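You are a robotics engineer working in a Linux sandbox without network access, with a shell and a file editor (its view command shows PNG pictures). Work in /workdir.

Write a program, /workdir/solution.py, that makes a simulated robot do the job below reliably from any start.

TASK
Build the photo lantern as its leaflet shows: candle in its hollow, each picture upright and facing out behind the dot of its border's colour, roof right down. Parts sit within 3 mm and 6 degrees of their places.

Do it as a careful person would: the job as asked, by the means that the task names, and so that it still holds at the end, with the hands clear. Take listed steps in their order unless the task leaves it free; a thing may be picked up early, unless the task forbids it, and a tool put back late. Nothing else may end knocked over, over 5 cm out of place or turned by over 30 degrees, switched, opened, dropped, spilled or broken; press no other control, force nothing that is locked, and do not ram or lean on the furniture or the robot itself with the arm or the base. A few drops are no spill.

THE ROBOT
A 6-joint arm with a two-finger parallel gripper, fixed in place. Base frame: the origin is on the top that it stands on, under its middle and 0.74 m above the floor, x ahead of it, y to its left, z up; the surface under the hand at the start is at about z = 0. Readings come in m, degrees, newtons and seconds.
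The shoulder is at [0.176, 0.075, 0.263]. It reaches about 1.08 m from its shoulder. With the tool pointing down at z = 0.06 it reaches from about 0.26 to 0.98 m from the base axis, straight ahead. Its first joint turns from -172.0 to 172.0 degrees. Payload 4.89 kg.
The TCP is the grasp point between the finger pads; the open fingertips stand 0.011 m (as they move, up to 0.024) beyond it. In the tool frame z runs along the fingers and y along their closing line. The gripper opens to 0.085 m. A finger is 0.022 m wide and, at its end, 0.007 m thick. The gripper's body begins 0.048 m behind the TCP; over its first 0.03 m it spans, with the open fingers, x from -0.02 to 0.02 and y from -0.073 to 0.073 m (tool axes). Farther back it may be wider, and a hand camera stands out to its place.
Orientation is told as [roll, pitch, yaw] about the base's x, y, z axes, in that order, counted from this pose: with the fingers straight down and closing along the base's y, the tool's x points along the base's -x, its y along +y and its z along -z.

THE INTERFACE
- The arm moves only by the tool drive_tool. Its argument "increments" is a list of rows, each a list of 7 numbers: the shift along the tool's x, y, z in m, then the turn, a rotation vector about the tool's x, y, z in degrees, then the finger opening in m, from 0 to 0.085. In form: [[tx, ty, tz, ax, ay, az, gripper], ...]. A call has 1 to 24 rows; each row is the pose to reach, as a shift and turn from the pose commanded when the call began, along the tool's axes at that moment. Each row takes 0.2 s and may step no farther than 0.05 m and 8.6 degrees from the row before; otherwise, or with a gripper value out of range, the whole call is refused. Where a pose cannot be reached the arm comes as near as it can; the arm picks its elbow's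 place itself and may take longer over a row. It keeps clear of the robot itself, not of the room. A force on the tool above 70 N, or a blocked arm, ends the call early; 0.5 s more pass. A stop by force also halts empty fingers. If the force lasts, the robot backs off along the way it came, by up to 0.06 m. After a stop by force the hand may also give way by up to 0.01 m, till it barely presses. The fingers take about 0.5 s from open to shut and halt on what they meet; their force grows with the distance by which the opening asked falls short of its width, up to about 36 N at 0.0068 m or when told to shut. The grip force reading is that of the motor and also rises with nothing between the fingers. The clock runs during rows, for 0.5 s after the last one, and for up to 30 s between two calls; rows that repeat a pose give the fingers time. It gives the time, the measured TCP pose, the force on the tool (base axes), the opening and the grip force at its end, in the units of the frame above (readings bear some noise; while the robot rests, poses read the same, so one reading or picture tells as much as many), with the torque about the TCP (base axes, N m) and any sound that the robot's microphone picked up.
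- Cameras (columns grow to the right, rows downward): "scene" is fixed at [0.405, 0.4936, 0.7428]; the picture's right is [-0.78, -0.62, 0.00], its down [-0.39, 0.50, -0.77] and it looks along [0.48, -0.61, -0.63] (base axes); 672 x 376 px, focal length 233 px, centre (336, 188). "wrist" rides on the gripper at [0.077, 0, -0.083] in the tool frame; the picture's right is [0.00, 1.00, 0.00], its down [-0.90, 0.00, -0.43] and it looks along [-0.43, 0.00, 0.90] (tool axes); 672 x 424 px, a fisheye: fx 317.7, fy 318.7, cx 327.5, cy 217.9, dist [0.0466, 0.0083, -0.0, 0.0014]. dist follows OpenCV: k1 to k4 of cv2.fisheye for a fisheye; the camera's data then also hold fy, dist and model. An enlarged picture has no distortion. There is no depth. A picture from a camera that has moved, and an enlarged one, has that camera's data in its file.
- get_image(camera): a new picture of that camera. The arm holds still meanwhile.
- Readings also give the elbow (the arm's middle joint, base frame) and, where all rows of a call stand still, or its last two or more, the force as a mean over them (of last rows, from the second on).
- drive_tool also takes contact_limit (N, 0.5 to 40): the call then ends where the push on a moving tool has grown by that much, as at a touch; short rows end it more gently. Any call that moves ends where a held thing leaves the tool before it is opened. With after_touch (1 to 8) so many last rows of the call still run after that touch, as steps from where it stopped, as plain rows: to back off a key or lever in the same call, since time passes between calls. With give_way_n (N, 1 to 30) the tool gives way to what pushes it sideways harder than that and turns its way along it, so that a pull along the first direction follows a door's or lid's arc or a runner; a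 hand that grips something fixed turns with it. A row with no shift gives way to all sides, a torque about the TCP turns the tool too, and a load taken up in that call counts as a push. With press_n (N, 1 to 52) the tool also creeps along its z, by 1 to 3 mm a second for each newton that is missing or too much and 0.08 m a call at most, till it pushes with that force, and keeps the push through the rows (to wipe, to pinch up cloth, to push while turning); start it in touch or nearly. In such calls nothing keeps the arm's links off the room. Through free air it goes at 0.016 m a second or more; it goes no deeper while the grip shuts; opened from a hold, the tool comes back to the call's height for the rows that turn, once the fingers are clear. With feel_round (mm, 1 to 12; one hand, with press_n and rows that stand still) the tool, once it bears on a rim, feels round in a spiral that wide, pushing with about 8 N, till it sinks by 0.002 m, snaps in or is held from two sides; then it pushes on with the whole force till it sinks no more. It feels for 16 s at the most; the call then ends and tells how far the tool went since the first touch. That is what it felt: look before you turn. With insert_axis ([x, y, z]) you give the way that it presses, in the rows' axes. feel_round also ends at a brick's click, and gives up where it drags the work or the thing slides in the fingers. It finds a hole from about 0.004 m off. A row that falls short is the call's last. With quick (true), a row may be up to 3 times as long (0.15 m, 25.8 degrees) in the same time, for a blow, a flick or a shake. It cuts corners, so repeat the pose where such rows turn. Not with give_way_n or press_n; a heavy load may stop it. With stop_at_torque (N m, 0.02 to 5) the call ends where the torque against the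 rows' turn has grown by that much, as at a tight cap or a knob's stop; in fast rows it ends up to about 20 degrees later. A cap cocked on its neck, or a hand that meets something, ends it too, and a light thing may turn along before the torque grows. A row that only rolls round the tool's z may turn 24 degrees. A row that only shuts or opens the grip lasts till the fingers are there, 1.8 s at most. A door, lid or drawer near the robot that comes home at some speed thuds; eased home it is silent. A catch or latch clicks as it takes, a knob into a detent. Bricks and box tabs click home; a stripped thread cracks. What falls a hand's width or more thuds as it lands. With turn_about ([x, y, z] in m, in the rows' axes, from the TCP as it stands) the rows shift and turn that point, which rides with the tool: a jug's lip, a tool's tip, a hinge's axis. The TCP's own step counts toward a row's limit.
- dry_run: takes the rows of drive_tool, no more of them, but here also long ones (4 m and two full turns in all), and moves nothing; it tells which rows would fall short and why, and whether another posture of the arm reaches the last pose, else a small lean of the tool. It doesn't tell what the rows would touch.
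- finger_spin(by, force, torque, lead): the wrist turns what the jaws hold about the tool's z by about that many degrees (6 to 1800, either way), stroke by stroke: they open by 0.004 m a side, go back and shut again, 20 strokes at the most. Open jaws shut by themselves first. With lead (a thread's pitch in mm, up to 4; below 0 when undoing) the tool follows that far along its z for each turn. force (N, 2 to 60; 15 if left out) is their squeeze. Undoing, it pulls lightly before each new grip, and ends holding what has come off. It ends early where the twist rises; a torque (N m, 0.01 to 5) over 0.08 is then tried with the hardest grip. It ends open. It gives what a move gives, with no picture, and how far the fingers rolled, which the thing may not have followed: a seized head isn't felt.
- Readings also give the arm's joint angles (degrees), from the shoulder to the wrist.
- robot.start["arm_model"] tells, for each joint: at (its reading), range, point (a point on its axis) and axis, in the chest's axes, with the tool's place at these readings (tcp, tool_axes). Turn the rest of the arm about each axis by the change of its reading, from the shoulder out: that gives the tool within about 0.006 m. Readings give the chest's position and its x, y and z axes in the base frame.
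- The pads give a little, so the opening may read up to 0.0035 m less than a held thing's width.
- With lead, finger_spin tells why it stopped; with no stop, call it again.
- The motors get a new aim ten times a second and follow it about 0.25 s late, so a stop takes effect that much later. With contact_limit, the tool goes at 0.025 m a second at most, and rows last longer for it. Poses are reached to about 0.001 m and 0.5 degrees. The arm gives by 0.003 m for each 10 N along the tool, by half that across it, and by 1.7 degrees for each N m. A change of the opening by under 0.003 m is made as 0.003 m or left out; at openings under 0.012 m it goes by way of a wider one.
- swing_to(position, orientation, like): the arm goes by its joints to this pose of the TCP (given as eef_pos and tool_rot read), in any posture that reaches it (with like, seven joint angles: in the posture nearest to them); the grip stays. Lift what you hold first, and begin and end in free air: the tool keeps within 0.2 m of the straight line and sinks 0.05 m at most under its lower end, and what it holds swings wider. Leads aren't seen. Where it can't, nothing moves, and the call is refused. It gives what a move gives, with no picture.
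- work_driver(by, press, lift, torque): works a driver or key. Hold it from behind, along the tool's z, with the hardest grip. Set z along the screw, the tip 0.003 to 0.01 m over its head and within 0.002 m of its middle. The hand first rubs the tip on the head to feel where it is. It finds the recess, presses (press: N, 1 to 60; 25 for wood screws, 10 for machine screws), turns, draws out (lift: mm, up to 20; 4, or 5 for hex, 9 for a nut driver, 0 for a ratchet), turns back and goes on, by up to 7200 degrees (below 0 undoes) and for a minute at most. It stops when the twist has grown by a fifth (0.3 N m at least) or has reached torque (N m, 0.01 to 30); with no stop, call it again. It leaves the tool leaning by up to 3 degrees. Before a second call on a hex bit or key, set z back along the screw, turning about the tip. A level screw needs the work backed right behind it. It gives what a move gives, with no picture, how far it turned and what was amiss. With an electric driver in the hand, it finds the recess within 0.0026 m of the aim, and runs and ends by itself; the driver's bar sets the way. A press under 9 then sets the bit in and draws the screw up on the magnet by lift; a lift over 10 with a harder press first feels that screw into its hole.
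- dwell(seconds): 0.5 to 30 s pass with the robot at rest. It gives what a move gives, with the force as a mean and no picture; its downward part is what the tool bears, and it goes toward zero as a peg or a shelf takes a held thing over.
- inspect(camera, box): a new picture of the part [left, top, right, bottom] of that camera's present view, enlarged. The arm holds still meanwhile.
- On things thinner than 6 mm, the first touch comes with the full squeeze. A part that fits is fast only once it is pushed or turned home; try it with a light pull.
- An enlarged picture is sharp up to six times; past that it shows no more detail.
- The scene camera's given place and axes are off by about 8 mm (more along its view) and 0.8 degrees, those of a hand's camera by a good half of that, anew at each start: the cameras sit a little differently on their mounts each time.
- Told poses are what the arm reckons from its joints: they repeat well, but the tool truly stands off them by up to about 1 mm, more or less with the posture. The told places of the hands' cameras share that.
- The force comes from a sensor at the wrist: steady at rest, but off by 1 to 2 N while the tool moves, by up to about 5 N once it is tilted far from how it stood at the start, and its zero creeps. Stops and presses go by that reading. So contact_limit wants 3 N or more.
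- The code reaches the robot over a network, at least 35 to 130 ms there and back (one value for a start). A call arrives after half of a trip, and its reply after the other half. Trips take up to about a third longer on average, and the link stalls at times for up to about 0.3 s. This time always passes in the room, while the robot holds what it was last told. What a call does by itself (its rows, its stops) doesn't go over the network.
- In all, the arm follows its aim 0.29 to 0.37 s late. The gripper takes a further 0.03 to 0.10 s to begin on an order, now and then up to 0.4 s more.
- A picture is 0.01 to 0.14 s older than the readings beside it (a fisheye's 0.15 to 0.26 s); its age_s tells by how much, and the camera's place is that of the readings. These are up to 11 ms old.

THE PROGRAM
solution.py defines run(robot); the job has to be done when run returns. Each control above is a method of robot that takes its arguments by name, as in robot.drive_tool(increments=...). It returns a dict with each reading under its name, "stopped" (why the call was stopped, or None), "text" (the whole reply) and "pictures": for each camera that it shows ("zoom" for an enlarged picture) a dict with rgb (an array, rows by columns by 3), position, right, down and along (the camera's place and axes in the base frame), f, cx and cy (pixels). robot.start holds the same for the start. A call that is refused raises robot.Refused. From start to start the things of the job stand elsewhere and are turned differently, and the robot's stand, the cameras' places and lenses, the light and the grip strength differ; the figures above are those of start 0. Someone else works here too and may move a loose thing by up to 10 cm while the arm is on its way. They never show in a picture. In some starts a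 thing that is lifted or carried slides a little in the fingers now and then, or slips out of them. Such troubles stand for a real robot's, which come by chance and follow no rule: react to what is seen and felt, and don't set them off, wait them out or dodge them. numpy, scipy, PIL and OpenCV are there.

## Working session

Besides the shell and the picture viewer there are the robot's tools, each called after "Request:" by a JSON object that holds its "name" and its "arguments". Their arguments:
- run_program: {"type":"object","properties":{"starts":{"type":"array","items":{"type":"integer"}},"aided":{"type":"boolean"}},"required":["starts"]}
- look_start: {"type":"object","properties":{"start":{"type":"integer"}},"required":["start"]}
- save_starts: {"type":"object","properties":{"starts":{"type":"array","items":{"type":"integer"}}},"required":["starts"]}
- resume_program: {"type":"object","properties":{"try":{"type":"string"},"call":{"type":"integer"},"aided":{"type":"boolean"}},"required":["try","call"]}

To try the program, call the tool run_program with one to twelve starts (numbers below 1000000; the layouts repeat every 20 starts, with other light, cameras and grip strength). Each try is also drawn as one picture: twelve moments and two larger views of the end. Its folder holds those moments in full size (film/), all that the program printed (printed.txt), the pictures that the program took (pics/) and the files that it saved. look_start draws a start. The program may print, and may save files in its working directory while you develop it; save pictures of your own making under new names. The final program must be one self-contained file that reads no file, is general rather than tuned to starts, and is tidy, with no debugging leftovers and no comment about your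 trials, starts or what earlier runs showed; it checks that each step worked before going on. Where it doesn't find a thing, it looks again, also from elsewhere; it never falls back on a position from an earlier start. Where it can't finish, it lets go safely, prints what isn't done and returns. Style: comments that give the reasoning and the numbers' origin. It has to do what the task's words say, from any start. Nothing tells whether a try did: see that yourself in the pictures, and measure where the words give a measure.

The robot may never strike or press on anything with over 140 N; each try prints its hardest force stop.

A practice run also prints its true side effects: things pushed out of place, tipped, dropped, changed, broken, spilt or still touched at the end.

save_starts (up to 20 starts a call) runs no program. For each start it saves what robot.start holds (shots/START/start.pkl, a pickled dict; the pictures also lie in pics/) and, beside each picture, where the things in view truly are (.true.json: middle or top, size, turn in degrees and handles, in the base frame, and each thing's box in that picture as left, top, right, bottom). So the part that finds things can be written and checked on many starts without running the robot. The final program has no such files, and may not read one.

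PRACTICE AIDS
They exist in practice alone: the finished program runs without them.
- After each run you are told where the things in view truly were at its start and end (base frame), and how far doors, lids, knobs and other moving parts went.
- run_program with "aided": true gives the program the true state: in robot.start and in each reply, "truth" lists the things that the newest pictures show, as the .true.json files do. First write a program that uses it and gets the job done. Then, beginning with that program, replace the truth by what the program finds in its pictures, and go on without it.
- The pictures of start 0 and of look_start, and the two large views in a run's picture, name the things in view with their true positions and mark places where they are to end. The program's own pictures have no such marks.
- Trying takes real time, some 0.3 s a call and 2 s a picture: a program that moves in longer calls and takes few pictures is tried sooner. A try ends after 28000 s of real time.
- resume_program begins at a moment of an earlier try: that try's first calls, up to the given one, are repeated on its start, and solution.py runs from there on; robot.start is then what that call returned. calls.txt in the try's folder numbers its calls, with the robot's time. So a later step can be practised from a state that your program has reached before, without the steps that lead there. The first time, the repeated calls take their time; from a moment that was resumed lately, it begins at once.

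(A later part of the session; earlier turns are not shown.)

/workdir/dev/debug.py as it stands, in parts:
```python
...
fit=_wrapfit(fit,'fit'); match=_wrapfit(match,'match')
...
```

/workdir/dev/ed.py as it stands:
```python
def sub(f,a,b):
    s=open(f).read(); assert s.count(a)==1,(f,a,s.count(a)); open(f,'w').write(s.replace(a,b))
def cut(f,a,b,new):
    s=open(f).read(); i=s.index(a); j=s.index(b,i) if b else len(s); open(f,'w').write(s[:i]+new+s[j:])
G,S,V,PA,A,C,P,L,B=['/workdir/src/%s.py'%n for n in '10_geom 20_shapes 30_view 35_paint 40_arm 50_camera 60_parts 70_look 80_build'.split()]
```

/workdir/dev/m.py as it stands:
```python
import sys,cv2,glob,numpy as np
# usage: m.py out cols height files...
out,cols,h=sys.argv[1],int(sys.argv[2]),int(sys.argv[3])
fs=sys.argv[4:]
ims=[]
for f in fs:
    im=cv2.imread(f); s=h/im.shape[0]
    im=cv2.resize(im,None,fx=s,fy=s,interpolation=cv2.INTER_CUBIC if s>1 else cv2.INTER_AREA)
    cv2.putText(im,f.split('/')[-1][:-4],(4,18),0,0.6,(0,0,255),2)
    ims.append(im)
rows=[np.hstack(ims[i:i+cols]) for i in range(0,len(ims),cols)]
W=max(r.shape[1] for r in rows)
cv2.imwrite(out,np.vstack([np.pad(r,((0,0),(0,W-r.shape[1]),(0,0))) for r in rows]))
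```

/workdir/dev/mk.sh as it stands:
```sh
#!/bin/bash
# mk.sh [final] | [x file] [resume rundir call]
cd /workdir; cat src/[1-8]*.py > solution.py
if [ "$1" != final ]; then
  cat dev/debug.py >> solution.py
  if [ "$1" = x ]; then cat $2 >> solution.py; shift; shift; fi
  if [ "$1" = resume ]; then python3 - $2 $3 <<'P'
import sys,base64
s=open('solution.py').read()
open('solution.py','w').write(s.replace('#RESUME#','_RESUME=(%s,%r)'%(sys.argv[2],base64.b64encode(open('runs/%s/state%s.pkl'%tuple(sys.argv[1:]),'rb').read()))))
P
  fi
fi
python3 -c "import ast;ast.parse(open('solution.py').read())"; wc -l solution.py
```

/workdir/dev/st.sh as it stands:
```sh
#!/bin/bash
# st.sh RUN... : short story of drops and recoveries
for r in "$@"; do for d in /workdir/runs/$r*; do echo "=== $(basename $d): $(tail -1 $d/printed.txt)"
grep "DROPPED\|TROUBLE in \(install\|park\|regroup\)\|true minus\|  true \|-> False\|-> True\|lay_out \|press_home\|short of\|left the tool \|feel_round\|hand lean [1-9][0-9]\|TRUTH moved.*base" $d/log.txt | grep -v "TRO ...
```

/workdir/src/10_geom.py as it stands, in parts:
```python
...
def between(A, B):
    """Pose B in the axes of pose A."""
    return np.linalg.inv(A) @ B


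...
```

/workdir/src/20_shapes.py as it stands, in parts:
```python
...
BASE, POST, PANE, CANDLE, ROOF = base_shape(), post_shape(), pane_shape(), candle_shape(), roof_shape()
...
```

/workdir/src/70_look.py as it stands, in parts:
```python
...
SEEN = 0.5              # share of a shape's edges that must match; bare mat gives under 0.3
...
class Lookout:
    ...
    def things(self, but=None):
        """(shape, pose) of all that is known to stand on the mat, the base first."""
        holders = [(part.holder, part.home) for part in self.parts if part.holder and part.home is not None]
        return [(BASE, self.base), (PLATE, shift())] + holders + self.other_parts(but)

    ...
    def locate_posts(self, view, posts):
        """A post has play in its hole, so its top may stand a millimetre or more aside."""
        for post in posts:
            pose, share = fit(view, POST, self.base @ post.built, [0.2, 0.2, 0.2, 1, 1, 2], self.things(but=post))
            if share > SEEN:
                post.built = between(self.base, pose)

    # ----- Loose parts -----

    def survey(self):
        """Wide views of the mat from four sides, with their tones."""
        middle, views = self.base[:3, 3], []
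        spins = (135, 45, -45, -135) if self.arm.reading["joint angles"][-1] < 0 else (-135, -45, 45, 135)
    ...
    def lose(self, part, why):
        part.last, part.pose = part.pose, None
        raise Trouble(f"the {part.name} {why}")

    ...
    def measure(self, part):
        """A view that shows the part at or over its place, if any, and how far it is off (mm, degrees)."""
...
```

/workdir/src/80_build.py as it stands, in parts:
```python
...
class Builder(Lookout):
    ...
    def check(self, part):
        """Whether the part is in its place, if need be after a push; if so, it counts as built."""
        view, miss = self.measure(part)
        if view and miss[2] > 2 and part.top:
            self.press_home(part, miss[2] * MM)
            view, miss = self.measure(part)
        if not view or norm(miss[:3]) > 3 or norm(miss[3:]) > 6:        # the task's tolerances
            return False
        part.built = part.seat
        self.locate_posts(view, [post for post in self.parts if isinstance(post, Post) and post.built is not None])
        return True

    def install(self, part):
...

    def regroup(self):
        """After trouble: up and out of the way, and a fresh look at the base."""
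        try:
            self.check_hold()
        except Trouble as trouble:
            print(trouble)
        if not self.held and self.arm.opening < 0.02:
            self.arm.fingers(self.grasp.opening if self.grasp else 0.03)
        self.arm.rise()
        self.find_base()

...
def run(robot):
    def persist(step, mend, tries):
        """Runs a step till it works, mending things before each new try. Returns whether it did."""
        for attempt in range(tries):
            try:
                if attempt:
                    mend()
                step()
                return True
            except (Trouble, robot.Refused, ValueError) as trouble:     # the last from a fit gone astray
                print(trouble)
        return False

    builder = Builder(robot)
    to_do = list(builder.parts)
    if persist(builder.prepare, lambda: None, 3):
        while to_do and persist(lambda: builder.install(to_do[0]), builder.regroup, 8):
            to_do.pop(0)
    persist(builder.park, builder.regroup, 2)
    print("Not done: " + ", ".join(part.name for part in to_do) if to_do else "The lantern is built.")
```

```bash
cd /workdir; awk '($1>1294&&$1<1312)||($1>1370&&$1<1400)' runs/038_start3/log.txt | grep -v "fit_all" | cut -c1-220; grep -n "left the tool" runs/0[12]*/log.txt | grep "drive" | cut -c1-200 | head -20
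```

```text
1294.2     match 018 right_way_up PANE [-0.04 -0.61  0.27  0.43 -0.02  0.05] share 0.87 n 92
1294.2     -> True ('centre', array([480.64, 147.44,   9.71]), 'lean 90.4', 'z', array([ 0.5 ,  0.87, -0.01]), 'y', array([-0.  , -0.01, -1.  ]))
1294.2        true minus belief [0.36 0.56 0.29] yaw 150.0 tilt 90
1294.2 choose red pane 
1294.2     -> (array([  -0.  ,  -15.98,   83.15, -105.38,  105.38,   36.28]), 'rel', 0.05500000000000001, 'cost', 8.0, 'hand lean 52')
1294.2 take red pane 
1302.7     match 019 locate_near PANE [ 1.21 -0.11  0.31  0.03  0.25  0.03] share 0.92 n 98
1306.1       drive take {'contact_limit': 6} left [-0.18 -0.11  0.01 -0.14  0.02 -0.04] F [0.6, -3.1, 1.7] w 0.0828  []
1309.4     grip [37.6   0.   77.29] w 0.072 lean 52.5 j7 -26.6
1309.4 place red pane 
1310.7       drive go {} left [106.94  -0.6  -82.73  -0.18   0.2    0.06] F [0.8, -3.5, 1.2] w 0.0016 stopped in row 4: the held thing left the tool []
1310.7   !! TROUBLE in place the arm didn't get there (stopped in row 4: the held thing left the tool; the commanded pose is now the measured one) at [498.  178.5 164.8]
1310.7   !! TROUBLE in install the arm didn't get there (stopped in row 4: the held thing left the tool; the commanded pose is now the measured one) at [498.  178.5 164.8]
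1310.7 regroup (call 1490)
1370.9     match 032 right_way_up PANE [-0.41  0.46 -0.5   0.06  0.01 -0.11] share 0.87 n 92
1370.9     -> True ('centre', array([479.98, 146.82,  10.8 ]), 'lean 89.9', 'z', array([0.51, 0.86, 0.  ]), 'y', array([ 0.,  0., -1.]))
1370.9        true minus belief [ 0.02  0.18 -0.8 ] yaw 149.0 tilt 90
1370.9     -> None ('centre', array([479.98, 146.82,  10.8 ]), 'lean 89.9', 'z', array([0.51, 0.86, 0.  ]), 'y', array([ 0.,  0., -1.]))
1370.9        true minus belief [ 0.02  0.18 -0.8 ] yaw 149.0 tilt 90
1370.9 choose red pane 
1370.9     -> (array([  -0.  ,  -15.98,   83.15, -105.38,  105.38,   36.28]), 'rel', 0.05500000000000001, 'cost', 8.0, 'hand lean 52')
1370.9 take red pane 
1379.5     match 033 locate_near PANE [ 1.08 -0.06 -0.38  0.01  0.23  0.01] share 0.92 n 98
1386.4       drive take {'contact_limit': 6} left [-0.51 -0.88  0.38  0.28 -0.19 -0.17] F [1.2, -3.4, 1.4] w 0.0821  []
1393.4     grip [37.28  0.   75.97] w 0.072 lean 52.2 j7 -26.2
1393.4 place red pane 
1399.9        TRUTH held red pane: centre in tool [ 8.25 -0.55 38.66] minus belief [ 1.01 -0.55  1.4 ] tilt 38 (belief 38.2) dyaw 0.1
1399.9     match 034 look_at_held PANE [ 0.47 -0.09 -0.86 -0.56  0.33 -0.07] share 0.91 n 99
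1399.9        TRUTH held red pane: centre in tool [ 7.25 -0.59 38.65] minus belief [-0.29 -0.22  0.53] tilt 38 (belief 38.5) dyaw -0.2
1399.9     match 035 locate_base BASE [-0.02  0.18 -0.2   0.   -0.   -0.07] share 0.78 n 58
runs/019_start7/log.txt:35: 132.6       drive go {} left [  0.1   -0.05 -29.4   -0.1    0.    -0.  ] F [0.2, -0.4, -1.2] w 0.0 stopped in row 5: the held thing left the tool []
runs/020_start7/log.txt:132: 237.7       drive go {} left [ 0.38 -0.09 -3.4  -0.1  -0.   -0.  ] F [-0.2, -0.5, -1.4] w 0.0 stopped in row 5: the held thing left the tool []
runs/025_start16/log.txt:297: 457.7       drive go {} left [  0.22  -1.58 -52.7   -0.1   -0.     0.  ] F [0.7, 0.0, -0.3] w 0.0 stopped in row 5: the held thing left the tool []
runs/025_start17/log.txt:146: 252.7       drive travel {} left [64.49 -8.38  0.56 -0.3  -0.19  1.61] F [-0.7, 0.4, -1.2] w 0.0 stopped in row 7: the held thing left the tool ['heard: thud']
runs/025_start19/log.txt:297: 489.0       drive travel {} left [  48.28 -110.47   -1.02    0.39    0.35   30.83] F [-0.3, 0.0, 0.4] w 0.0 stopped in row 5: the held thing left the tool ['heard: thud']
runs/026_start18/log.txt:18: 323.6       drive go {} left [ 7.96 -0.19 -8.02  0.04  0.3  -0.14] F [-0.6, -1.0, 1.3] w 0.0 stopped in row 4: the held thing left the tool []
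```

Request:
{"name": "resume_program", "arguments": {"try": "036_start5", "call": 1188, "aided": true}}

```text
start 5: the program ran to its end; ended at 1454 s after 158 calls; force stops 0; side effects: none; picture: runs/039_start5/film.png
truly, at the start (base frame, m): plaster lantern base middle [0.391, -0.32, 0.022], turned 102.0 degrees; battery candle middle [0.597, -0.258, 0.027], turned -43.0 degrees; grooved post middle [0.776, -0.378, 0.073], turned 180.0 degrees; grooved post middle [0.722, -0.378, 0.073], turned 180.0 degrees; grooved post middle [0.668, -0.378, 0.073], turned 180.0 degrees; grooved post middle [0.614, -0.378, 0.073], turned 180.0 degrees; lake pane middle [0.135, -0.416, 0.058], turned 180.0 degrees; sunset pane middle [0.255, -0.416, 0.058], turned 180.0 degrees; daisy pane middle [0.255, -0.301, 0.058], turned 180.0 degrees; poppy pane middle [0.135, -0.301, 0.058], turned 180.0 degrees; lantern roof middle [0.695, -0.253, 0.043], turned 180.0 degrees; photo lantern project board middle [0.44, -0.333, 0.013], turned 180.0 degrees
truly, at the end (base frame, m): plaster lantern base middle [0.391, -0.32, 0.022], turned 102.0 degrees; grooved post middle [0.361, -0.368, 0.085], turned 102.0 degrees; grooved post middle [0.422, -0.272, 0.085], turned -168.0 degrees; grooved post middle [0.439, -0.35, 0.085], turned 102.0 degrees; grooved post middle [0.33, -0.226, 0.03], turned -168.0 degrees; sunset pane middle [0.256, -0.42, 0.058], turned 180.0 degrees; lantern roof middle [0.391, -0.32, 0.169], turned 102.0 degrees; photo lantern project board middle [0.44, -0.333, 0.013], turned 180.0 degrees; photo lantern leaflet middle [0.386, -0.624, 0.133], turned 179.0 degrees
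the green pane isn't in the fingers
The lantern is built.
```

View /workdir/runs/039_start5/film.png

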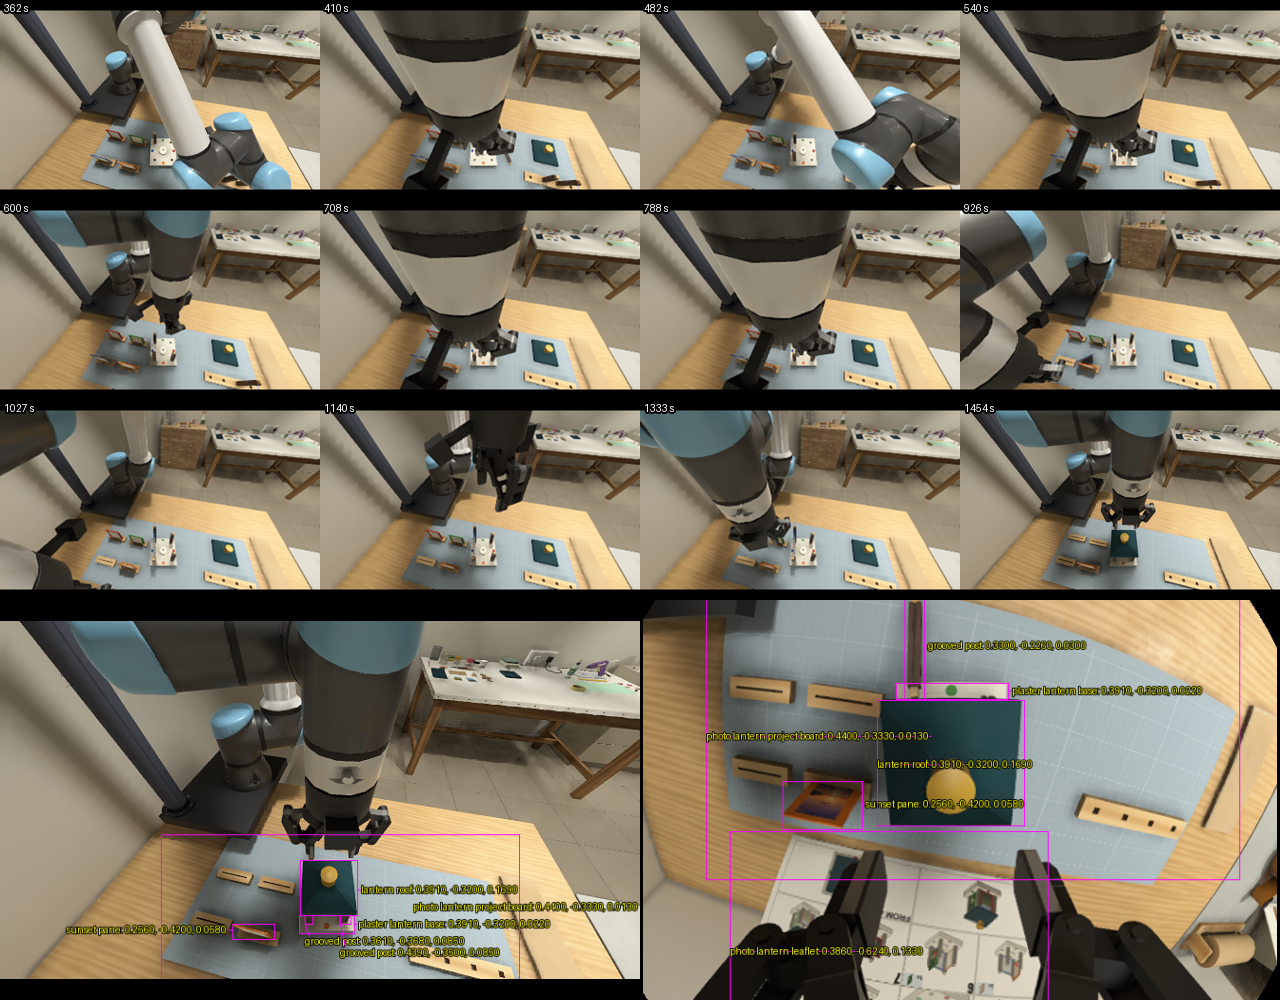

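```bash
cd /workdir; grep -v "fit_all" runs/039_start5/log.txt | cut -c1-190 | head -70; cat runs/039_start5/printed.txt
```

```text
   0.0 regroup (call 1189)
1278.2 find_base 
1281.0     match 001 confirms BASE [ 0.29  0.59  0.6   0.28 -0.06 -0.05] share 0.96 n 99
1281.0 install green pane (call 1194)
1281.0 check green pane 
1283.6     match 002 locate_base BASE [ 0.1  -0.42  0.31  0.01 -0.    0.12] share 0.99 n 84
1283.6     fit 002 measure PANE [ 0.44 -0.09  0.16  0.31  0.16  0.61] share 0.11 n 73
1283.6     match 002 measure PANE [-0.14  0.03 35.99  0.16 -0.08  0.17] share 0.22 n 79
1287.4     match 003 locate_base BASE [-0.63 -0.26  0.04  0.    0.   -0.12] share 0.92 n 130
1287.4     fit 003 measure PANE [ 0.74 -0.4   0.18  0.02  0.68 -0.49] share 0.29 n 72
1287.4     match 003 measure PANE [ 0.19 -0.24 86.06 -0.2   0.08 -0.63] share 0.21 n 95
1294.1     match 004 locate_base BASE [ 0.55  0.02 -0.06  0.   -0.    0.16] share 0.96 n 81
1294.1     fit 004 measure PANE [ 0.03  0.01 -0.01  0.22  0.01 -0.04] share 0.14 n 63
1294.1     match 004 measure PANE [ 0.13  0.18 11.75  0.01 -0.06 -1.08] share 0.28 n 79
1294.1 pick green pane 
1294.1 seek green pane 
1307.2 examine green pane 
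1329.3     -> True ('centre', array([ 254.51, -302.6 ,   57.82]), 'lean 2.2', 'z', array([ 0.01, -0.04,  1.  ]), 'y', array([0.  , 1.  , 0.04]))
1329.3        true minus belief [ 0.49 -1.4   0.18] yaw 180.0 tilt 2
1329.3     -> None ('centre', array([ 254.51, -302.6 ,   57.82]), 'lean 2.2', 'z', array([ 0.01, -0.04,  1.  ]), 'y', array([0.  , 1.  , 0.04]))
1329.3        true minus belief [ 0.49 -1.4   0.18] yaw 180.0 tilt 2
1329.3 choose green pane 
1329.3     -> (array([  0.,   0.,  98.,   0., 180.,   0.]), 'rel', 0, 'cost', 0, 'hand lean 2')
1329.3 take green pane 
1336.9     match 013 locate_near PANE [ 0.89 -0.65 -0.   -0.39 -0.06  0.1 ] share 0.74 n 102
1341.5       drive take {'contact_limit': 6} left [ 0.04 -0.23 -0.16 -0.21 -0.44 -0.22] F [0.1, -0.3, 0.6] w 0.0279  []
1345.9     grip [ 0.04  0.   98.04] w 0.0024 lean 1.7 j7 -78.9
1345.9 place green pane 
1349.5        TRUTH held green pane: centre in tool [-0.27  0.06 48.3 ] minus belief [-0.26  0.06 -0.74] tilt 0 (belief 0.2) dyaw 0.3
1349.5     fit 014 look_at_held PANE [-0.03  0.18 -0.33 -0.12  0.08 -0.03] share 0.69 n 49
1349.5        TRUTH held green pane: centre in tool [-0.27  0.06 48.3 ] minus belief [-0.21 -0.05 -1.07] tilt 0 (belief 0.2) dyaw 0.3
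1349.5     match 015 locate_base BASE [-0.55  0.21  0.04  0.01 -0.   -0.12] share 0.92 n 106
1351.2        TRUTH held green pane: centre in tool [-0.08  0.48 48.5 ] minus belief [-0.02  0.37 -0.87] tilt 0 (belief 0.2) dyaw -0.1
1351.2     fit 016 look_at_held PANE [-0.16  0.02 -0.18 -0.04 -0.02  0.03] share 0.62 n 50
1351.2        TRUTH held green pane: centre in tool [-0.08  0.48 48.5 ] minus belief [-0.17  0.38 -0.55] tilt 0 (belief 0.3) dyaw -0.1
1351.2     match 017 locate_base BASE [ 0.28 -0.21 -0.25  0.01 -0.    0.03] share 0.92 n 100
1351.2     fit 017 locate_posts POST [ 0.02 -0.01  0.01  0.37  0.09  0.33] share 0.09 n 87
1351.2     fit 017 locate_posts POST [ 0.01  0.02 -0.01  0.01  0.02  0.34] share 0.99 n 89
1354.3 lower green pane 
1354.3     aim error [  0.37  -0.48 114.74  -0.25  -0.09  -0.22]
1357.1       drive lower {'contact_limit': 5} left [ 0.22 -0.06  0.04 -0.    0.   -0.  ] F [-0.1, -0.5, 0.1] w 0.0024  []
1361.4       drive lower {'contact_limit': 5} left [-0.31 -0.48 -0.15 -0.    0.   -0.  ] F [0.3, -0.5, 0.1] w 0.0024  []
1363.2       drive lower {'contact_limit': 5} left [-0.73  0.57  7.84 -0.   -0.   -0.1 ] F [0.5, -0.1, 0.6] w 0.0024 stopped in row 6: touch []
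1363.2     height -0.2 [-0.46 -0.51 -0.16 -0.25 -0.09 -0.32]
1363.2 let_go 
1366.3 check green pane 
1369.1     match 018 locate_base BASE [-0.02  0.06  0.19  0.01 -0.    0.04] share 0.96 n 103
1369.1     fit 018 measure PANE [-0.93 -0.13 -0.18 -0.16 -0.01 -0.34] share 0.80 n 74
1369.1     match 018 measure PANE [-1.1   0.44 -0.62 -0.31 -0.52 -0.28] share 0.63 n 76
1369.1     fit 018 locate_posts POST [ 0.09 -0.21  0.01  0.15 -0.02 -2.95] share 0.24 n 168
1369.1     fit 018 locate_posts POST [-0.19  0.33  0.08  0.09  0.08 -0.57] share 0.96 n 117
1369.1     fit 018 locate_posts POST [-0.02  0.05 -0.01  0.13  0.13 -0.01] share 0.85 n 108
1369.1     fit 018 locate_posts POST [ 0.08 -0.02 -0.    0.02 -0.04 -0.29] share 0.98 n 111
1369.1 install red pane (call 1268)
1369.1 pick red pane 
1369.1 choose red pane 
1369.1     -> (array([   0.,    0.,   98., -180.,    0.,    0.]), 'rel', 0, 'cost', 0, 'hand lean 0')
1376.7     match 019 locate_standing PANE [-0.73 -1.66  0.49  1.76 -0.   -0.16] share 0.74 n 102
1376.7     fit 019 locate_standing PANE [-0.05  0.17  0.33  0.17  0.04 -0.  ] share 0.70 n 102
1376.7 choose red pane 
1376.7     -> (array([   0.,    0.,   98., -180.,    0.,    0.]), 'rel', 0, 'cost', 0, 'hand lean 2')
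1376.7 take red pane 
1380.5     match 020 locate_near PANE [ 2.6   1.06 -0.01 -0.3  -0.04  0.18] share 0.75 n 102
1384.0       drive take {'contact_limit': 6} left [ 0.37 -0.19  0.28 -0.17 -0.08 -0.01] F [0.0, -0.6, 0.0] w 0.0279  []
1387.3     grip [ 1.09  0.   98.47] w 0.0024 lean 2.4 j7 78.7
1387.3 place red pane 
1398.2        TRUTH held red pane: centre in tool [ 4.39 -0.55 49.68] minus belief [ 3.66 -0.55  0.21] tilt 0 (belief 0.2) dyaw -0.3
1398.2     fit 021 look_at_held PANE [ 0.08 -0.21  0.14 -0.01 -0.2  -0.18] share 0.71 n 49
1398.2        TRUTH held red pane: centre in tool [ 4.39 -0.55 49.68] minus belief [ 2.05 -0.77 -1.61] tilt 0 (belief 2.3) dyaw -0.1
1398.2     match 022 locate_base BASE [ 0.16 -0.22 -0.14 -0.   -0.   -0.1 ] share 0.91 n 77
the green pane isn't in the fingers
The lantern is built.
```

```bash
cd /workdir; grep -h "locate_posts" runs/02[58]*/log.txt runs/03[0-6]*/log.txt runs/038*/log.txt | sed 's/.*share \([0-9.]*\) n \([0-9]*\)/\1 \2/' | sort -n | awk '{a[NR]=$0} END{print NR; for(i=1;i<=25;i++) printf "%s | ", a[i]}'; echo; python3 - <<'P'
exec(open('dev/ed.py').read())
sub(L,'''        """A post has play in its hole, so its top may stand a millimetre or more aside."""
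        for post in posts:
            pose, share = fit(view, POST, self.base @ post.built, [0.2, 0.2, 0.2, 1, 1, 2], self.things(but=post))
            if share > SEEN:
                post.built = between(self.base, pose)
''','''        """A post has play in its hole, so its top may stand a millimetre or more aside.
        Returns those that weren't made out."""
        unseen = []
        for post in posts:
            pose, share = fit(view, POST, self.base @ post.built, [0.2, 0.2, 0.2, 1, 1, 2], self.things(but=post))
            if share > SEEN:
                post.built = between(self.base, pose)
            else:
                unseen.append(post)
        return unseen
''')
sub(B,'''        self.locate_posts(view, [post for post in self.parts if isinstance(post, Post) and post.built is not None])
        return True
''','''        posts = [post for post in self.parts if isinstance(post, Post) and post.built is not None]
        for post in () if isinstance(part, Roof) else self.locate_posts(view, posts):
            if self.measure(post)[0] is None:       # something that fell may have knocked it out
                post.pose, post.built = self.base @ post.seat, None
                self.lose(post, "is no longer in its place")
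        return True
''')
sub(B,'''    def regroup(self):''','''    def missing(self):
        return [part for part in self.parts if part.built is None]

    def build(self):
        while self.missing():
            self.install(self.missing()[0])

    def regroup(self):''')
cut(B,"    builder = Builder(robot)",None,'''    builder = Builder(robot)
    if persist(builder.prepare, lambda: None, 3):
        persist(builder.build, builder.regroup, 14)
    persist(builder.park, builder.regroup, 2)
    missing = ", ".join(part.name for part in builder.missing())
    print(f"Not done: {missing}" if missing else "The lantern is built.")
''')
P
sed -i 's/; _inst=Builder.install; done=.*//; /Builder.install=lambda b,p/d' dev/debug.py; dev/mk.sh
```

```text
806
0.00 0 | 0.00 0 | 0.00 0 | 0.00 0 | 0.00 0 | 0.00 0 | 0.00 0 | 0.00 0 | 0.00 0 | 0.00 0 | 0.00 0 | 0.00 0 | 0.00 0 | 0.00 0 | 0.00 0 | 0.00 0 | 0.00 0 | 0.00 0 | 0.00 0 | 0.00 0 | 0.00 0 | 0.00 0 | 0.00 0 | 0.00 0 | 0.00 0 | 
1810 solution.py
```

```bash
cd /workdir; grep -H -B3 "locate_posts" runs/02[58]*/log.txt runs/03[0-6]*/log.txt runs/038*/log.txt | grep "locate_posts" | sed 's/^runs.\([0-9a-z_]*\).* fit \([0-9]*\).*share \([0-9.]*\) n \([0-9]*\)/\3 \4 \1 \2/' | sort -n | awk '$2>0 && $1<0.62 {printf "%s | ", $0} $2==0{z++} END{print "\nzero",z}'; grep -B8 -m1 "locate_posts.* n 0" runs/028*/log.txt | cut -c1-170 | head -24
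```

```text
0.00 10 025_start23 055 | 0.00 11 025_start12 091 | 0.00 11 025_start13 084 | 0.00 11 025_start25 084 | 0.00 6 025_start14 084 | 0.00 6 025_start16 091 | 0.00 6 028_start2 084 | 0.00 6 035_start11 114 | 0.00 6 035_start11 114 | 0.00 7 025_start14 084 | 0.00 7 028_start2 084 | 0.00 7 035_start5 114 | 0.00 8 035_start5 114 | 0.00 9 038_start3 046 | 0.56 57 025_start26 077 | 0.61 56 028_start10 077 | 
zero 82
runs/028_start0/log.txt- 455.1        TRUTH held roof: centre in tool [ 0.18  0.57 28.4 ] minus belief [-0.3   0.72 -0.24] tilt 0 (belief 0.4) dyaw -0.3
runs/028_start0/log.txt- 455.1     match 081 locate_base BASE [ 0.88 -0.15 -0.32 -0.   -0.    0.04] share 1.00 n 44
runs/028_start0/log.txt- 457.0        TRUTH held roof: centre in tool [ 0.46 -0.26 28.8 ] minus belief [-0.02 -0.1   0.16] tilt 0 (belief 0.1) dyaw -0.4
runs/028_start0/log.txt- 457.0     match 082 look_at_held ROOF [ 0.01  0.05 -0.02  0.    0.04  0.01] share 0.94 n 126
runs/028_start0/log.txt- 457.0        TRUTH held roof: centre in tool [ 0.46 -0.26 28.8 ] minus belief [-0.03 -0.15  0.14] tilt 0 (belief 0.2) dyaw -0.4
runs/028_start0/log.txt- 457.0     match 083 locate_base BASE [ 0.1   0.17 -0.19 -0.    0.   -0.01] share 1.00 n 44
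runs/028_start0/log.txt- 457.0     fit 083 locate_posts POST [-0.02  0.04 -0.   -0.18 -0.08  0.04] share 0.98 n 54
runs/028_start0/log.txt- 457.0     fit 083 locate_posts POST [-0.   -0.01  0.   -0.15 -0.09 -0.25] share 0.98 n 53
runs/028_start0/log.txt: 457.0     fit 083 locate_posts POST [-0.  0.  0.  0.  0. -0.] share 0.00 n 0
--
runs/028_start10/log.txt- 458.2        TRUTH held roof: centre in tool [ 0.33 -0.21 29.3 ] minus belief [ 0.19 -0.31  0.22] tilt 0 (belief 0.2) dyaw -0.4
runs/028_start10/log.txt- 458.2     match 081 locate_base BASE [-0.19 -0.35  0.35  0.    0.    0.01] share 1.00 n 46
runs/028_start10/log.txt- 460.2        TRUTH held roof: centre in tool [-0.02  0.39 25.8 ] minus belief [-0.17  0.3  -3.28] tilt 0 (belief 0.2) dyaw -4.0
runs/028_start10/log.txt- 460.2     match 082 look_at_held ROOF [-0.51  0.    3.59  0.15 -0.58 -4.25] share 0.97 n 129
runs/028_start10/log.txt- 460.2        TRUTH held roof: centre in tool [-0.02  0.39 25.8 ] minus belief [-0.38  0.22  0.32] tilt 0 (belief 0.5) dyaw 0.2
runs/028_start10/log.txt- 460.2     match 083 locate_base BASE [ 0.05  0.41 -0.6  -0.    0.    0.02] share 1.00 n 46
runs/028_start10/log.txt- 460.2     fit 083 locate_posts POST [ 0.    0.    0.   -0.14  0.12 -0.08] share 0.98 n 82
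runs/028_start10/log.txt- 460.2     fit 083 locate_posts POST [ 0.    0.06 -0.01 -0.07  0.08 -0.05] share 0.97 n 59
runs/028_start10/log.txt: 460.2     fit 083 locate_posts POST [-0.  0.  0. -0. -0.  0.] share 0.00 n 0
--
runs/028_start2/log.txt- 469.0     match 080 look_at_held ROOF [-0.45  0.09 -0.11 -0.35  0.22  0.17] share 0.94 n 127
runs/028_start2/log.txt- 469.0        TRUTH held roof: centre in tool [ 0.15 -0.25 28.2 ] minus belief [-0.19 -0.17 -0.25] tilt 0 (belief 0.1) dyaw -0.6
runs/028_start2/log.txt- 469.0     match 081 locate_base BASE [ 0.65  0.66  0.11 -0.   -0.    0.07] share 1.00 n 44
runs/028_start2/log.txt- 470.8        TRUTH held roof: centre in tool [ 0.32 -0.48 27.8 ] minus belief [-0.03 -0.4  -0.65] tilt 0 (belief 0.2) dyaw -0.6
```

Request:
{"name": "run_program", "arguments": {"starts": [7,12,16,17,19,14], "aided": true}}

```text
start 7: the program ran to its end; ended at 486 s after 429 calls; force stops 0; side effects: none; picture: runs/040_start7/film.png
truly, at the start (base frame, m): plaster lantern base middle [0.426, -0.401, 0.022], turned 165.0 degrees; battery candle middle [0.598, -0.263, 0.027], turned -179.0 degrees; grooved post middle [0.802, -0.363, 0.073], turned -179.0 degrees; grooved post middle [0.748, -0.365, 0.073], turned -179.0 degrees; grooved post middle [0.694, -0.366, 0.073], turned -179.0 degrees; grooved post middle [0.64, -0.367, 0.073], turned -179.0 degrees; lake pane middle [0.162, -0.416, 0.058], turned -179.0 degrees; sunset pane middle [0.282, -0.413, 0.058], turned -179.0 degrees; daisy pane middle [0.279, -0.298, 0.058], turned -179.0 degrees; poppy pane middle [0.159, -0.301, 0.058], turned -179.0 degrees; lantern roof middle [0.701, -0.255, 0.043], turned 89.0 degrees; photo lantern project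 board middle [0.465, -0.326, 0.013], turned -179.0 degrees; photo lantern leaflet middle [0.431, -0.629, 0.133], turned 180.0 degrees
truly, at the end (base frame, m): plaster lantern base middle [0.426, -0.401, 0.022], turned 165.0 degrees; grooved post middle [0.475, -0.372, 0.085], turned 165.0 degrees; grooved post middle [0.398, -0.352, 0.085], turned 165.0 degrees; grooved post middle [0.377, -0.429, 0.085], turned 74.0 degrees; daisy pane middle [0.388, -0.39, 0.084], turned -105.0 degrees; poppy pane middle [0.437, -0.362, 0.084], turned 165.0 degrees; lantern roof middle [0.427, -0.401, 0.169], turned 75.0 degrees; photo lantern project board middle [0.465, -0.326, 0.013], turned -179.0 degrees; photo lantern leaflet middle [0.431, -0.629, 0.133], turned 180.0 degrees
The lantern is built.

start 12: the program ran to its end; ended at 471 s after 418 calls; force stops 0; side effects: none; picture: runs/040_start12/film.png
truly, at the start (base frame, m): plaster lantern base middle [0.399, -0.423, 0.022], turned -71.0 degrees; battery candle middle [0.468, -0.262, 0.027], turned 157.0 degrees; grooved post middle [0.789, -0.368, 0.073], turned -179.0 degrees; grooved post middle [0.735, -0.368, 0.073], turned -179.0 degrees; grooved post middle [0.681, -0.369, 0.073], turned -179.0 degrees; grooved post middle [0.627, -0.37, 0.073], turned -179.0 degrees; lake pane middle [0.149, -0.416, 0.058], turned -179.0 degrees; sunset pane middle [0.269, -0.414, 0.058], turned -179.0 degrees; daisy pane middle [0.267, -0.299, 0.058], turned -179.0 degrees; poppy pane middle [0.147, -0.301, 0.058], turned -179.0 degrees; lantern roof middle [0.706, -0.244, 0.043], turned -179.0 degrees; photo lantern project board middle [0.452, -0.328, 0.013], turned -179.0 degrees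; photo lantern leaflet middle [0.444, -0.619, 0.133], turned -180.0 degrees
truly, at the end (base frame, m): plaster lantern base middle [0.399, -0.423, 0.022], turned -71.0 degrees; grooved post middle [0.423, -0.372, 0.085], turned 109.0 degrees; grooved post middle [0.347, -0.399, 0.085], turned 109.0 degrees; lantern roof middle [0.399, -0.423, 0.169], turned 110.0 degrees; photo lantern leaflet middle [0.444, -0.619, 0.133], turned -180.0 degrees; photo lantern project board middle [0.452, -0.328, 0.013], turned -179.0 degrees
The lantern is built.

start 16: the program ran to its end; ended at 681 s after 603 calls; force stops 0; side effects: none; picture: runs/040_start16/film.png
truly, at the start (base frame, m): plaster lantern base middle [0.455, -0.396, 0.022], turned 19.0 degrees; battery candle middle [0.579, -0.251, 0.027], turned -61.0 degrees; grooved post middle [0.786, -0.373, 0.073], turned -180.0 degrees; grooved post middle [0.732, -0.373, 0.073], turned -180.0 degrees; grooved post middle [0.678, -0.373, 0.073], turned -180.0 degrees; grooved post middle [0.624, -0.374, 0.073], turned -180.0 degrees; lake pane middle [0.145, -0.416, 0.058], turned -180.0 degrees; sunset pane middle [0.265, -0.415, 0.058], turned -180.0 degrees; daisy pane middle [0.264, -0.3, 0.058], turned -180.0 degrees; poppy pane middle [0.144, -0.301, 0.058], turned -180.0 degrees; lantern roof middle [0.704, -0.248, 0.043], turned -180.0 degrees; photo lantern project board middle [0.449, -0.33, 0.013], turned -180.0 degrees
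truly, at the end (base frame, m): plaster lantern base middle [0.455, -0.396, 0.022], turned 19.0 degrees; grooved post middle [0.48, -0.345, 0.085], turned 109.0 degrees; grooved post middle [0.404, -0.372, 0.085], turned 111.0 degrees; lantern roof middle [0.455, -0.397, 0.169], turned 109.0 degrees; photo lantern project board middle [0.449, -0.33, 0.013], turned -180.0 degrees; photo lantern leaflet middle [0.488, -0.621, 0.133], turned 179.0 degrees
the arm didn't get there (stopped in row 6: the held thing left the tool; the commanded pose is now the measured one)
the orange pane isn't in the fingers
the arm didn't get there (stopped in row 5: the held thing left the tool; the commanded pose is now the measured one)
the green pane isn't in the fingers
The lantern is built.

start 17: the program ran to its end; ended at 561 s after 482 calls; force stops 0; side effects: none; picture: runs/040_start17/film.png
truly, at the start (base frame, m): plaster lantern base middle [0.414, -0.398, 0.022], turned 82.0 degrees; battery candle middle [0.611, -0.274, 0.027], turned -174.0 degrees; grooved post middle [0.785, -0.368, 0.073], turned -180.0 degrees; grooved post middle [0.731, -0.368, 0.073], turned -180.0 degrees; grooved post middle [0.677, -0.369, 0.073], turned -180.0 degrees; grooved post middle [0.623, -0.369, 0.073], turned -180.0 degrees; lake pane middle [0.144, -0.408, 0.058], turned -180.0 degrees; sunset pane middle [0.264, -0.408, 0.058], turned -180.0 degrees; daisy pane middle [0.264, -0.293, 0.058], turned -180.0 degrees; poppy pane middle [0.144, -0.293, 0.058], turned -180.0 degrees; lantern roof middle [0.704, -0.243, 0.043], turned -180.0 degrees; photo lantern project board middle [0.449, -0.324, 0.013], turned -180.0 degrees
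truly, at the end (base frame, m): plaster lantern base middle [0.414, -0.398, 0.022], turned 82.0 degrees; grooved post middle [0.459, -0.364, 0.085], turned 82.0 degrees; grooved post middle [0.38, -0.353, 0.085], turned 82.0 degrees; lantern roof middle [0.414, -0.398, 0.169], turned 82.0 degrees; photo lantern project board middle [0.449, -0.324, 0.013], turned -180.0 degrees; photo lantern leaflet middle [0.54, -0.613, 0.133], turned 179.0 degrees
the arm didn't get there (stopped in row 4: the held thing left the tool; the commanded pose is now the measured one)
the blue pane isn't in the fingers
The lantern is built.

start 19: the program ran to its end; ended at 478 s after 459 calls; force stops 0; side effects: none; picture: runs/040_start19/film.png
truly, at the start (base frame, m): plaster lantern base middle [0.494, -0.056, 0.022], turned 160.0 degrees; battery candle middle [0.497, 0.11, 0.027], turned -135.0 degrees; grooved post middle [0.713, 0.177, 0.073], turned -135.0 degrees; grooved post middle [0.675, 0.139, 0.073], turned -135.0 degrees; grooved post middle [0.637, 0.101, 0.073], turned -135.0 degrees; grooved post middle [0.599, 0.063, 0.073], turned -135.0 degrees; lake pane middle [0.287, -0.303, 0.058], turned -135.0 degrees; sunset pane middle [0.372, -0.218, 0.058], turned -135.0 degrees; daisy pane middle [0.291, -0.137, 0.058], turned -135.0 degrees; poppy pane middle [0.206, -0.222, 0.058], turned -135.0 degrees; lantern roof middle [0.549, 0.191, 0.043], turned 134.0 degrees; photo lantern leaflet middle [0.667, -0.213, 0.133], turned -135.0 degrees; photo lantern project board middle [0.444, -0.028, 0.013], turned -135.0 degrees
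truly, at the end (base frame, m): plaster lantern base middle [0.494, -0.056, 0.022], turned 160.0 degrees; grooved post middle [0.546, -0.032, 0.085], turned 160.0 degrees; grooved post middle [0.47, -0.004, 0.085], turned -110.0 degrees; grooved post middle [0.443, -0.08, 0.085], turned 160.0 degrees; daisy pane middle [0.457, -0.043, 0.084], turned -109.0 degrees; poppy pane middle [0.508, -0.018, 0.084], turned 160.0 degrees; lantern roof middle [0.494, -0.056, 0.169], turned 70.0 degrees; photo lantern project board middle [0.444, -0.028, 0.013], turned -135.0 degrees; photo lantern leaflet middle [0.667, -0.213, 0.133], turned -135.0 degrees
The lantern is built.

start 14: the program ran to its end; ended at 556 s after 509 calls; force stops 0; side effects: none; picture: runs/040_start14/film.png
truly, at the start (base frame, m): plaster lantern base middle [0.318, -0.501, 0.022], turned -100.0 degrees; battery candle middle [0.214, -0.371, 0.027], turned -89.0 degrees; grooved post middle [0.315, -0.168, 0.073], turned -89.0 degrees; grooved post middle [0.316, -0.222, 0.073], turned -89.0 degrees; grooved post middle [0.317, -0.276, 0.073], turned -89.0 degrees; grooved post middle [0.318, -0.33, 0.073], turned -89.0 degrees; lake pane middle [0.364, -0.809, 0.058], turned -89.0 degrees; sunset pane middle [0.362, -0.689, 0.058], turned -89.0 degrees; daisy pane middle [0.247, -0.691, 0.058], turned -89.0 degrees; poppy pane middle [0.249, -0.811, 0.058], turned -89.0 degrees; lantern roof middle [0.213, -0.269, 0.043], turned 19.0 degrees; cardboard base middle [0.321, -0.007, 0.005], turned 106.0 degrees; photo lantern leaflet middle [0.567, -0.531, 0.133], turned -91.0 degrees
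truly, at the end (base frame, m): plaster lantern base middle [0.318, -0.502, 0.022], turned -100.0 degrees; grooved post middle [0.285, -0.455, 0.085], turned 80.0 degrees; grooved post middle [0.271, -0.534, 0.085], turned 170.0 degrees; grooved post middle [0.35, -0.548, 0.085], turned -100.0 degrees; daisy pane middle [0.31, -0.541, 0.084], turned -10.0 degrees; poppy pane middle [0.278, -0.494, 0.084], turned -100.0 degrees; lantern roof middle [0.318, -0.502, 0.169], turned -10.0 degrees; photo lantern project board middle [0.276, -0.505, 0.013], turned -89.0 degrees; photo lantern leaflet middle [0.567, -0.531, 0.133], turned -91.0 degrees
the base isn't where it was
the base is nowhere to be seen
The lantern is built.
```

```bash
cd /workdir; head -48 runs/040_start14/log.txt | cut -c1-200; dev/st.sh 040_start16 040_start17
```

```text
   0.0 find_base 
   5.1     match 003 confirms BASE [ 0.51  1.93  9.21  0.08 -0.06  2.21] share 1.00 n 232
   5.1 calibrate 
  13.1     match 004 calibrate BASE [ 3.84  1.75  9.36  0.24 -0.52 -0.03] share 1.00 n 232
  13.1     fit 004 calibrate BASE [-0.  0.  0.  0. -0.  0.] share 1.00 n 232
  16.7     match 005 calibrate BASE [ 5.02  1.52  8.77  0.36 -0.34 -0.15] share 1.00 n 219
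  16.7     fit 005 calibrate BASE [-0.  0.  0.  0. -0.  0.] share 1.00 n 219
  20.4     match 006 calibrate BASE [ 0.11 -0.28  9.16  0.17 -0.17 -0.01] share 1.00 n 232
  20.4     fit 006 calibrate BASE [-0. -0.  0.  0.  0.  0.] share 1.00 n 232
  23.9     match 007 calibrate BASE [-2.81 -1.04  8.38 -0.06 -0.01 -0.04] share 1.00 n 231
  23.9     fit 007 calibrate BASE [-0. -0.  0. -0.  0. -0.] share 1.00 n 231
  27.4     match 008 calibrate BASE [-1.83 -0.63  8.88 -0.2  -0.06 -0.13] share 1.00 n 232
  27.4     fit 008 calibrate BASE [-0. -0.  0. -0.  0. -0.] share 1.00 n 232
  31.1     match 009 calibrate BASE [ 4.5  -2.8   8.27 -0.15 -0.34  0.01] share 1.00 n 232
  31.1     fit 009 calibrate BASE [ 0. -0.  0. -0. -0.  0.] share 1.00 n 232
  34.9     match 010 calibrate BASE [ 1.2  -0.72  9.27 -0.23 -0.39 -0.1 ] share 1.00 n 232
  34.9     fit 010 calibrate BASE [ 0. -0.  0. -0. -0.  0.] share 1.00 n 232
  34.9     mount [-0.74 -2.76  8.36 -0.2  -0.12  0.05] base [ 317.66 -502.89   35.74   -0.     -0.    -99.96]
  34.9 find_parts 
  50.6     base [ 317.66 -502.89   35.74   -0.     -0.    -99.96] [('candle', [212, -372, 9, 0, 0, 0]), ('post 1', [320, -336, 23, 0, 0, -89]), ('post 2', [317, -279, 23, 0, 0, -89]), ('post 3', [311,
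  50.6 install candle (call 47)
  50.6 pick candle 
  50.6 choose candle 
  50.6     -> (array([  0.  ,   0.  ,  30.  ,  90.  , 155.88,  -0.  ]), 'rel', 0, 'cost', 0, 'hand lean 0')
  76.5     match 015 locate_standing CANDLE [ 1.28 -0.75  0.56 -0.02  0.02 -0.  ] share 0.88 n 60
  76.5     fit 015 locate_standing CANDLE [-0.06  0.    0.14 -0.02  0.02 -0.  ] share 0.88 n 60
  76.5 choose candle 
  76.5     -> (array([  0.  ,   0.  ,  30.  ,  90.  , 155.88,  -0.  ]), 'rel', 0, 'cost', 0, 'hand lean 0')
  76.5 take candle 
  83.4     match 016 locate_near CANDLE [-0.07  0.53  0.5  -0.02 -0.21 -0.  ] share 0.98 n 59
  87.4       drive take {'contact_limit': 6} left [ 0.4  -0.09 -0.   -0.23  0.07 -0.  ] F [-0.7, -1.1, -0.7] w 0.0559  []
  91.0     grip [ 0.57  0.   30.2 ] w 0.0377 lean 0.4 j7 -26.9
  91.0 place candle 
  95.6        TRUTH held candle: centre in tool [ 0.87 -0.27 13.9 ] minus belief [ 0.33 -0.27  1.21] tilt 1 (belief 0.4) dyaw 0.9
  95.6     match 017 look_at_held CANDLE [ 0.02 -0.31 -0.15  0.23  0.12  0.  ] share 0.91 n 46
  95.6        TRUTH held candle: centre in tool [ 0.87 -0.27 13.9 ] minus belief [ 0.32 -0.01  1.06] tilt 1 (belief 0.7) dyaw 0.9
  95.6     match 018 locate_base BASE [ 0.02 -0.1   0.27 -0.   -0.02  0.08] share 1.00 n 232
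  98.5        TRUTH held candle: centre in tool [ 1.53  0.6  14.4 ] minus belief [0.97 0.86 1.56] tilt 0 (belief 0.1) dyaw 0.9
  98.5     match 019 look_at_held CANDLE [-0.13  0.05  0.19 -0.09  0.14  0.  ] share 0.98 n 46
  98.5        TRUTH held candle: centre in tool [ 1.53  0.6  14.4 ] minus belief [0.82 0.83 1.75] tilt 0 (belief 0.2) dyaw 0.9
  98.5     match 020 locate_base BASE [-0.29 -0.11 -0.36 -0.01 -0.05 -0.03] share 1.00 n 169
 101.9 lower candle 
 101.9     aim error [ 0.12 -0.11 10.51  0.    0.27 90.01]
 104.3       drive lower {'contact_limit': 5} left [ 0.43  0.07  8.91 -0.    0.   -0.  ] F [0.6, -0.2, 0.7] w 0.0377 stopped in row 8: touch []
 104.3     height 0.9 [ 0.5   0.05  0.91  0.    0.27 90.01]
 104.3 let_go 
 107.7 check candle 
 111.1        TRUTH moved battery candle [0.317, -0.502, 0.066] -99.0 -> [0.318, -0.502, 0.047] -99.0 0
=== 040_start16: The lantern is built.
 311.6 REAL SLIP row 6: the held thing left the tool []
 367.6 -> True ('centre', ([ 266.34, -415.04, 58.07]), 'lean 3.9'
 367.6 true minus belief [-0.34 1.04 -0.07] yaw -180.0 tilt 4
 430.3 REAL SLIP row 5: the held thing left the tool []
 488.2 -> True ('centre', ([ 264.43, -353.57, 19.14]), 'lean 100.1'
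 488.2 true minus belief [-0.43 0.57 0.86] yaw -179.0 tilt 101
 488.2 lay_out green pane 
 488.2 -> hand lean 52')
 488.2 -> hand lean 10')
 541.4 -> True ('centre', ([ 411.8 , -231.8 , 8.58]), 'lean 90.4'
 541.4 true minus belief [-0.8 0.8 1.42] yaw -60.0 tilt 90
 541.4 -> hand lean 52')
=== 040_start17: The lantern is built.
 280.0 REAL SLIP row 4: the held thing left the tool []
 336.5 -> True ('centre', ([ 144.1 , -407.86, 59.07]), 'lean 1.8'
 336.5 true minus belief [-0.1 -0.14 -1.07] yaw -180.0 tilt 2
```

```bash
cd /workdir; grep -B8 -A22 -m1 "TROUBLE" runs/040_start14/log.txt | cut -c1-200
```

```text
 504.6 lower roof 
 504.6     aim error [-0.3   0.13 14.99  0.2  -0.1  90.05]
 507.4       drive lower {'contact_limit': 5} left [ 0.05  0.2   7.89 -0.1   0.    0.  ] F [0.0, -0.2, 0.9] w 0.0317 stopped in row 11: touch []
 507.4     height -0.1 [-0.26 -0.17 -0.11  0.12 -0.02 90.05]
 507.4 let_go 
 510.8 check roof 
 513.5        TRUTH moved lantern roof [0.318, -0.501, 0.194] -10.0 -> [0.318, -0.502, 0.169] -10.0 0
 513.5     match 084 locate_base BASE [-0.01 -0.    0.09  0.    0.   -0.  ] share 0.47 n 74
 513.5   !! TROUBLE in check the base isn't where it was at [ 317.7 -502.9  299.6]
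 513.5   !! TROUBLE in install the base isn't where it was at [ 317.7 -502.9  299.6]
 513.5 regroup (call 420)
 513.5 find_base 
 516.0     match 085 confirms BASE [ 4.6  -1.39 15.55  0.04 -0.07 -5.19] share 0.02 n 124
 520.3     match 086 confirms BASE [-0.03 -0.39 -4.43 -0.1   0.7  -0.02] share 0.50 n 78
 524.9     match 089 confirms BASE [ 4.43  0.97 -6.11 -0.07 -0.02  4.06] share 0.09 n 80
 527.4     match 092 confirms BASE [  5.04   1.59 -12.74   0.08   0.05   3.47] share 0.10 n 79
 529.9     match 095 confirms BASE [ 3.02  1.18 -3.09 -0.03 -0.04  3.96] share 0.09 n 78
 532.4     match 098 confirms BASE [ 3.39 -0.57 -4.5   0.11  0.09  3.  ] share 0.09 n 83
 534.8     match 101 confirms BASE [ 3.68 -3.24 10.84 -0.1  -0.43  3.41] share 0.05 n 108
 537.3     match 104 confirms BASE [ 2.96  1.34 -1.86  0.09  0.07  4.01] share 0.08 n 78
 539.8     match 107 confirms BASE [ 2.97  1.15 -3.78  0.07  0.06  4.42] share 0.09 n 78
 542.2     match 110 confirms BASE [ 3.71 -2.63 11.03 -0.08 -0.04  4.63] share 0.05 n 109
 545.0     match 113 confirms BASE [ 4.26  1.37 -7.09 -0.04 -0.05  4.06] share 0.09 n 79
 547.4     match 116 confirms BASE [ 3.69 -0.23 -6.09  0.01  0.02  2.92] share 0.09 n 82
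 547.4   !! TROUBLE in find_base the base is nowhere to be seen at [ 372.2 -501.8  379.5]
 547.4   !! TROUBLE in regroup the base is nowhere to be seen at [ 372.2 -501.8  379.5]
 547.4 regroup (call 498)
 547.4 find_base 
 549.9     match 117 confirms BASE [ 5.58  3.67 -7.79  0.   -0.    2.05] share 0.03 n 92
 553.9     match 118 confirms BASE [ 0.25 -0.42 -3.16 -0.14  0.74 -0.04] share 0.58 n 79
 553.9 install roof (call 506)
```

```bash
cd /workdir; python3 dev/m.py a.png 4 420 runs/040_start14/v084.jpg runs/040_start14/v085.jpg runs/040_start14/v086.jpg runs/040_start14/v119.jpg; grep -h -A3 "check roof" runs/040*/log.txt runs/025*/log.txt | grep locate_base | cut -c1-120; ls view
```

```text
 470.5     match 084 locate_base BASE [ 0.13  0.1  -0.01 -0.   -0.    0.02] share 0.55 n 77
 513.5     match 084 locate_base BASE [-0.01 -0.    0.09  0.    0.   -0.  ] share 0.47 n 74
 556.0     match 119 locate_base BASE [-2.1   0.73  0.02 -0.    0.    0.08] share 0.53 n 86
 680.6     match 117 locate_base BASE [-0.05  0.01  0.09  0.    0.    0.03] share 0.55 n 77
 560.9     match 097 locate_base BASE [ 0.31 -0.15 -0.14 -0.    0.    0.01] share 0.57 n 77
 477.9     match 084 locate_base BASE [-0.09  0.06 -0.01  0.    0.    0.01] share 0.58 n 74
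 486.0     match 084 locate_base BASE [-0.14 -0.28  0.08 -0.   -0.   -0.01] share 0.61 n 72
 531.9     match 091 locate_base BASE [-0.2  -0.12  0.21 -0.    0.    0.05] share 1.00 n 42
 516.0     match 084 locate_base BASE [-0.18  0.16  0.05 -0.   -0.    0.05] share 1.00 n 42
 524.4     match 084 locate_base BASE [-0.41 -0.37  0.15 -0.    0.    0.02] share 0.73 n 41
 500.8     match 084 locate_base BASE [ 0.08 -0.3   0.05  0.   -0.    0.01] share 1.00 n 42
 524.9     match 091 locate_base BASE [-0.24 -0.13  0.11  0.    0.   -0.02] share 1.00 n 39
 487.7     match 084 locate_base BASE [-0.11  0.24  0.12  0.    0.    0.04] share 1.00 n 39
 478.4     match 084 locate_base BASE [ 0.01  0.02  0.07  0.   -0.   -0.03] share 1.00 n 39
 535.4     match 091 locate_base BASE [ 0.26  0.   -0.02 -0.    0.    0.04] share 1.00 n 42
 492.4     match 084 locate_base BASE [ 0.1   0.26  0.04  0.   -0.    0.  ] share 1.00 n 42
 473.4     match 084 locate_base BASE [-0.09  0.1   0.05  0.    0.   -0.01] share 1.00 n 35
a.png
b.png
c.png
m1.png
p0.png
p1.png
p2.png
q0.png
q1.png
q2.png
scene0.png
scene1.png
wrist0.png
wrist1.png
```

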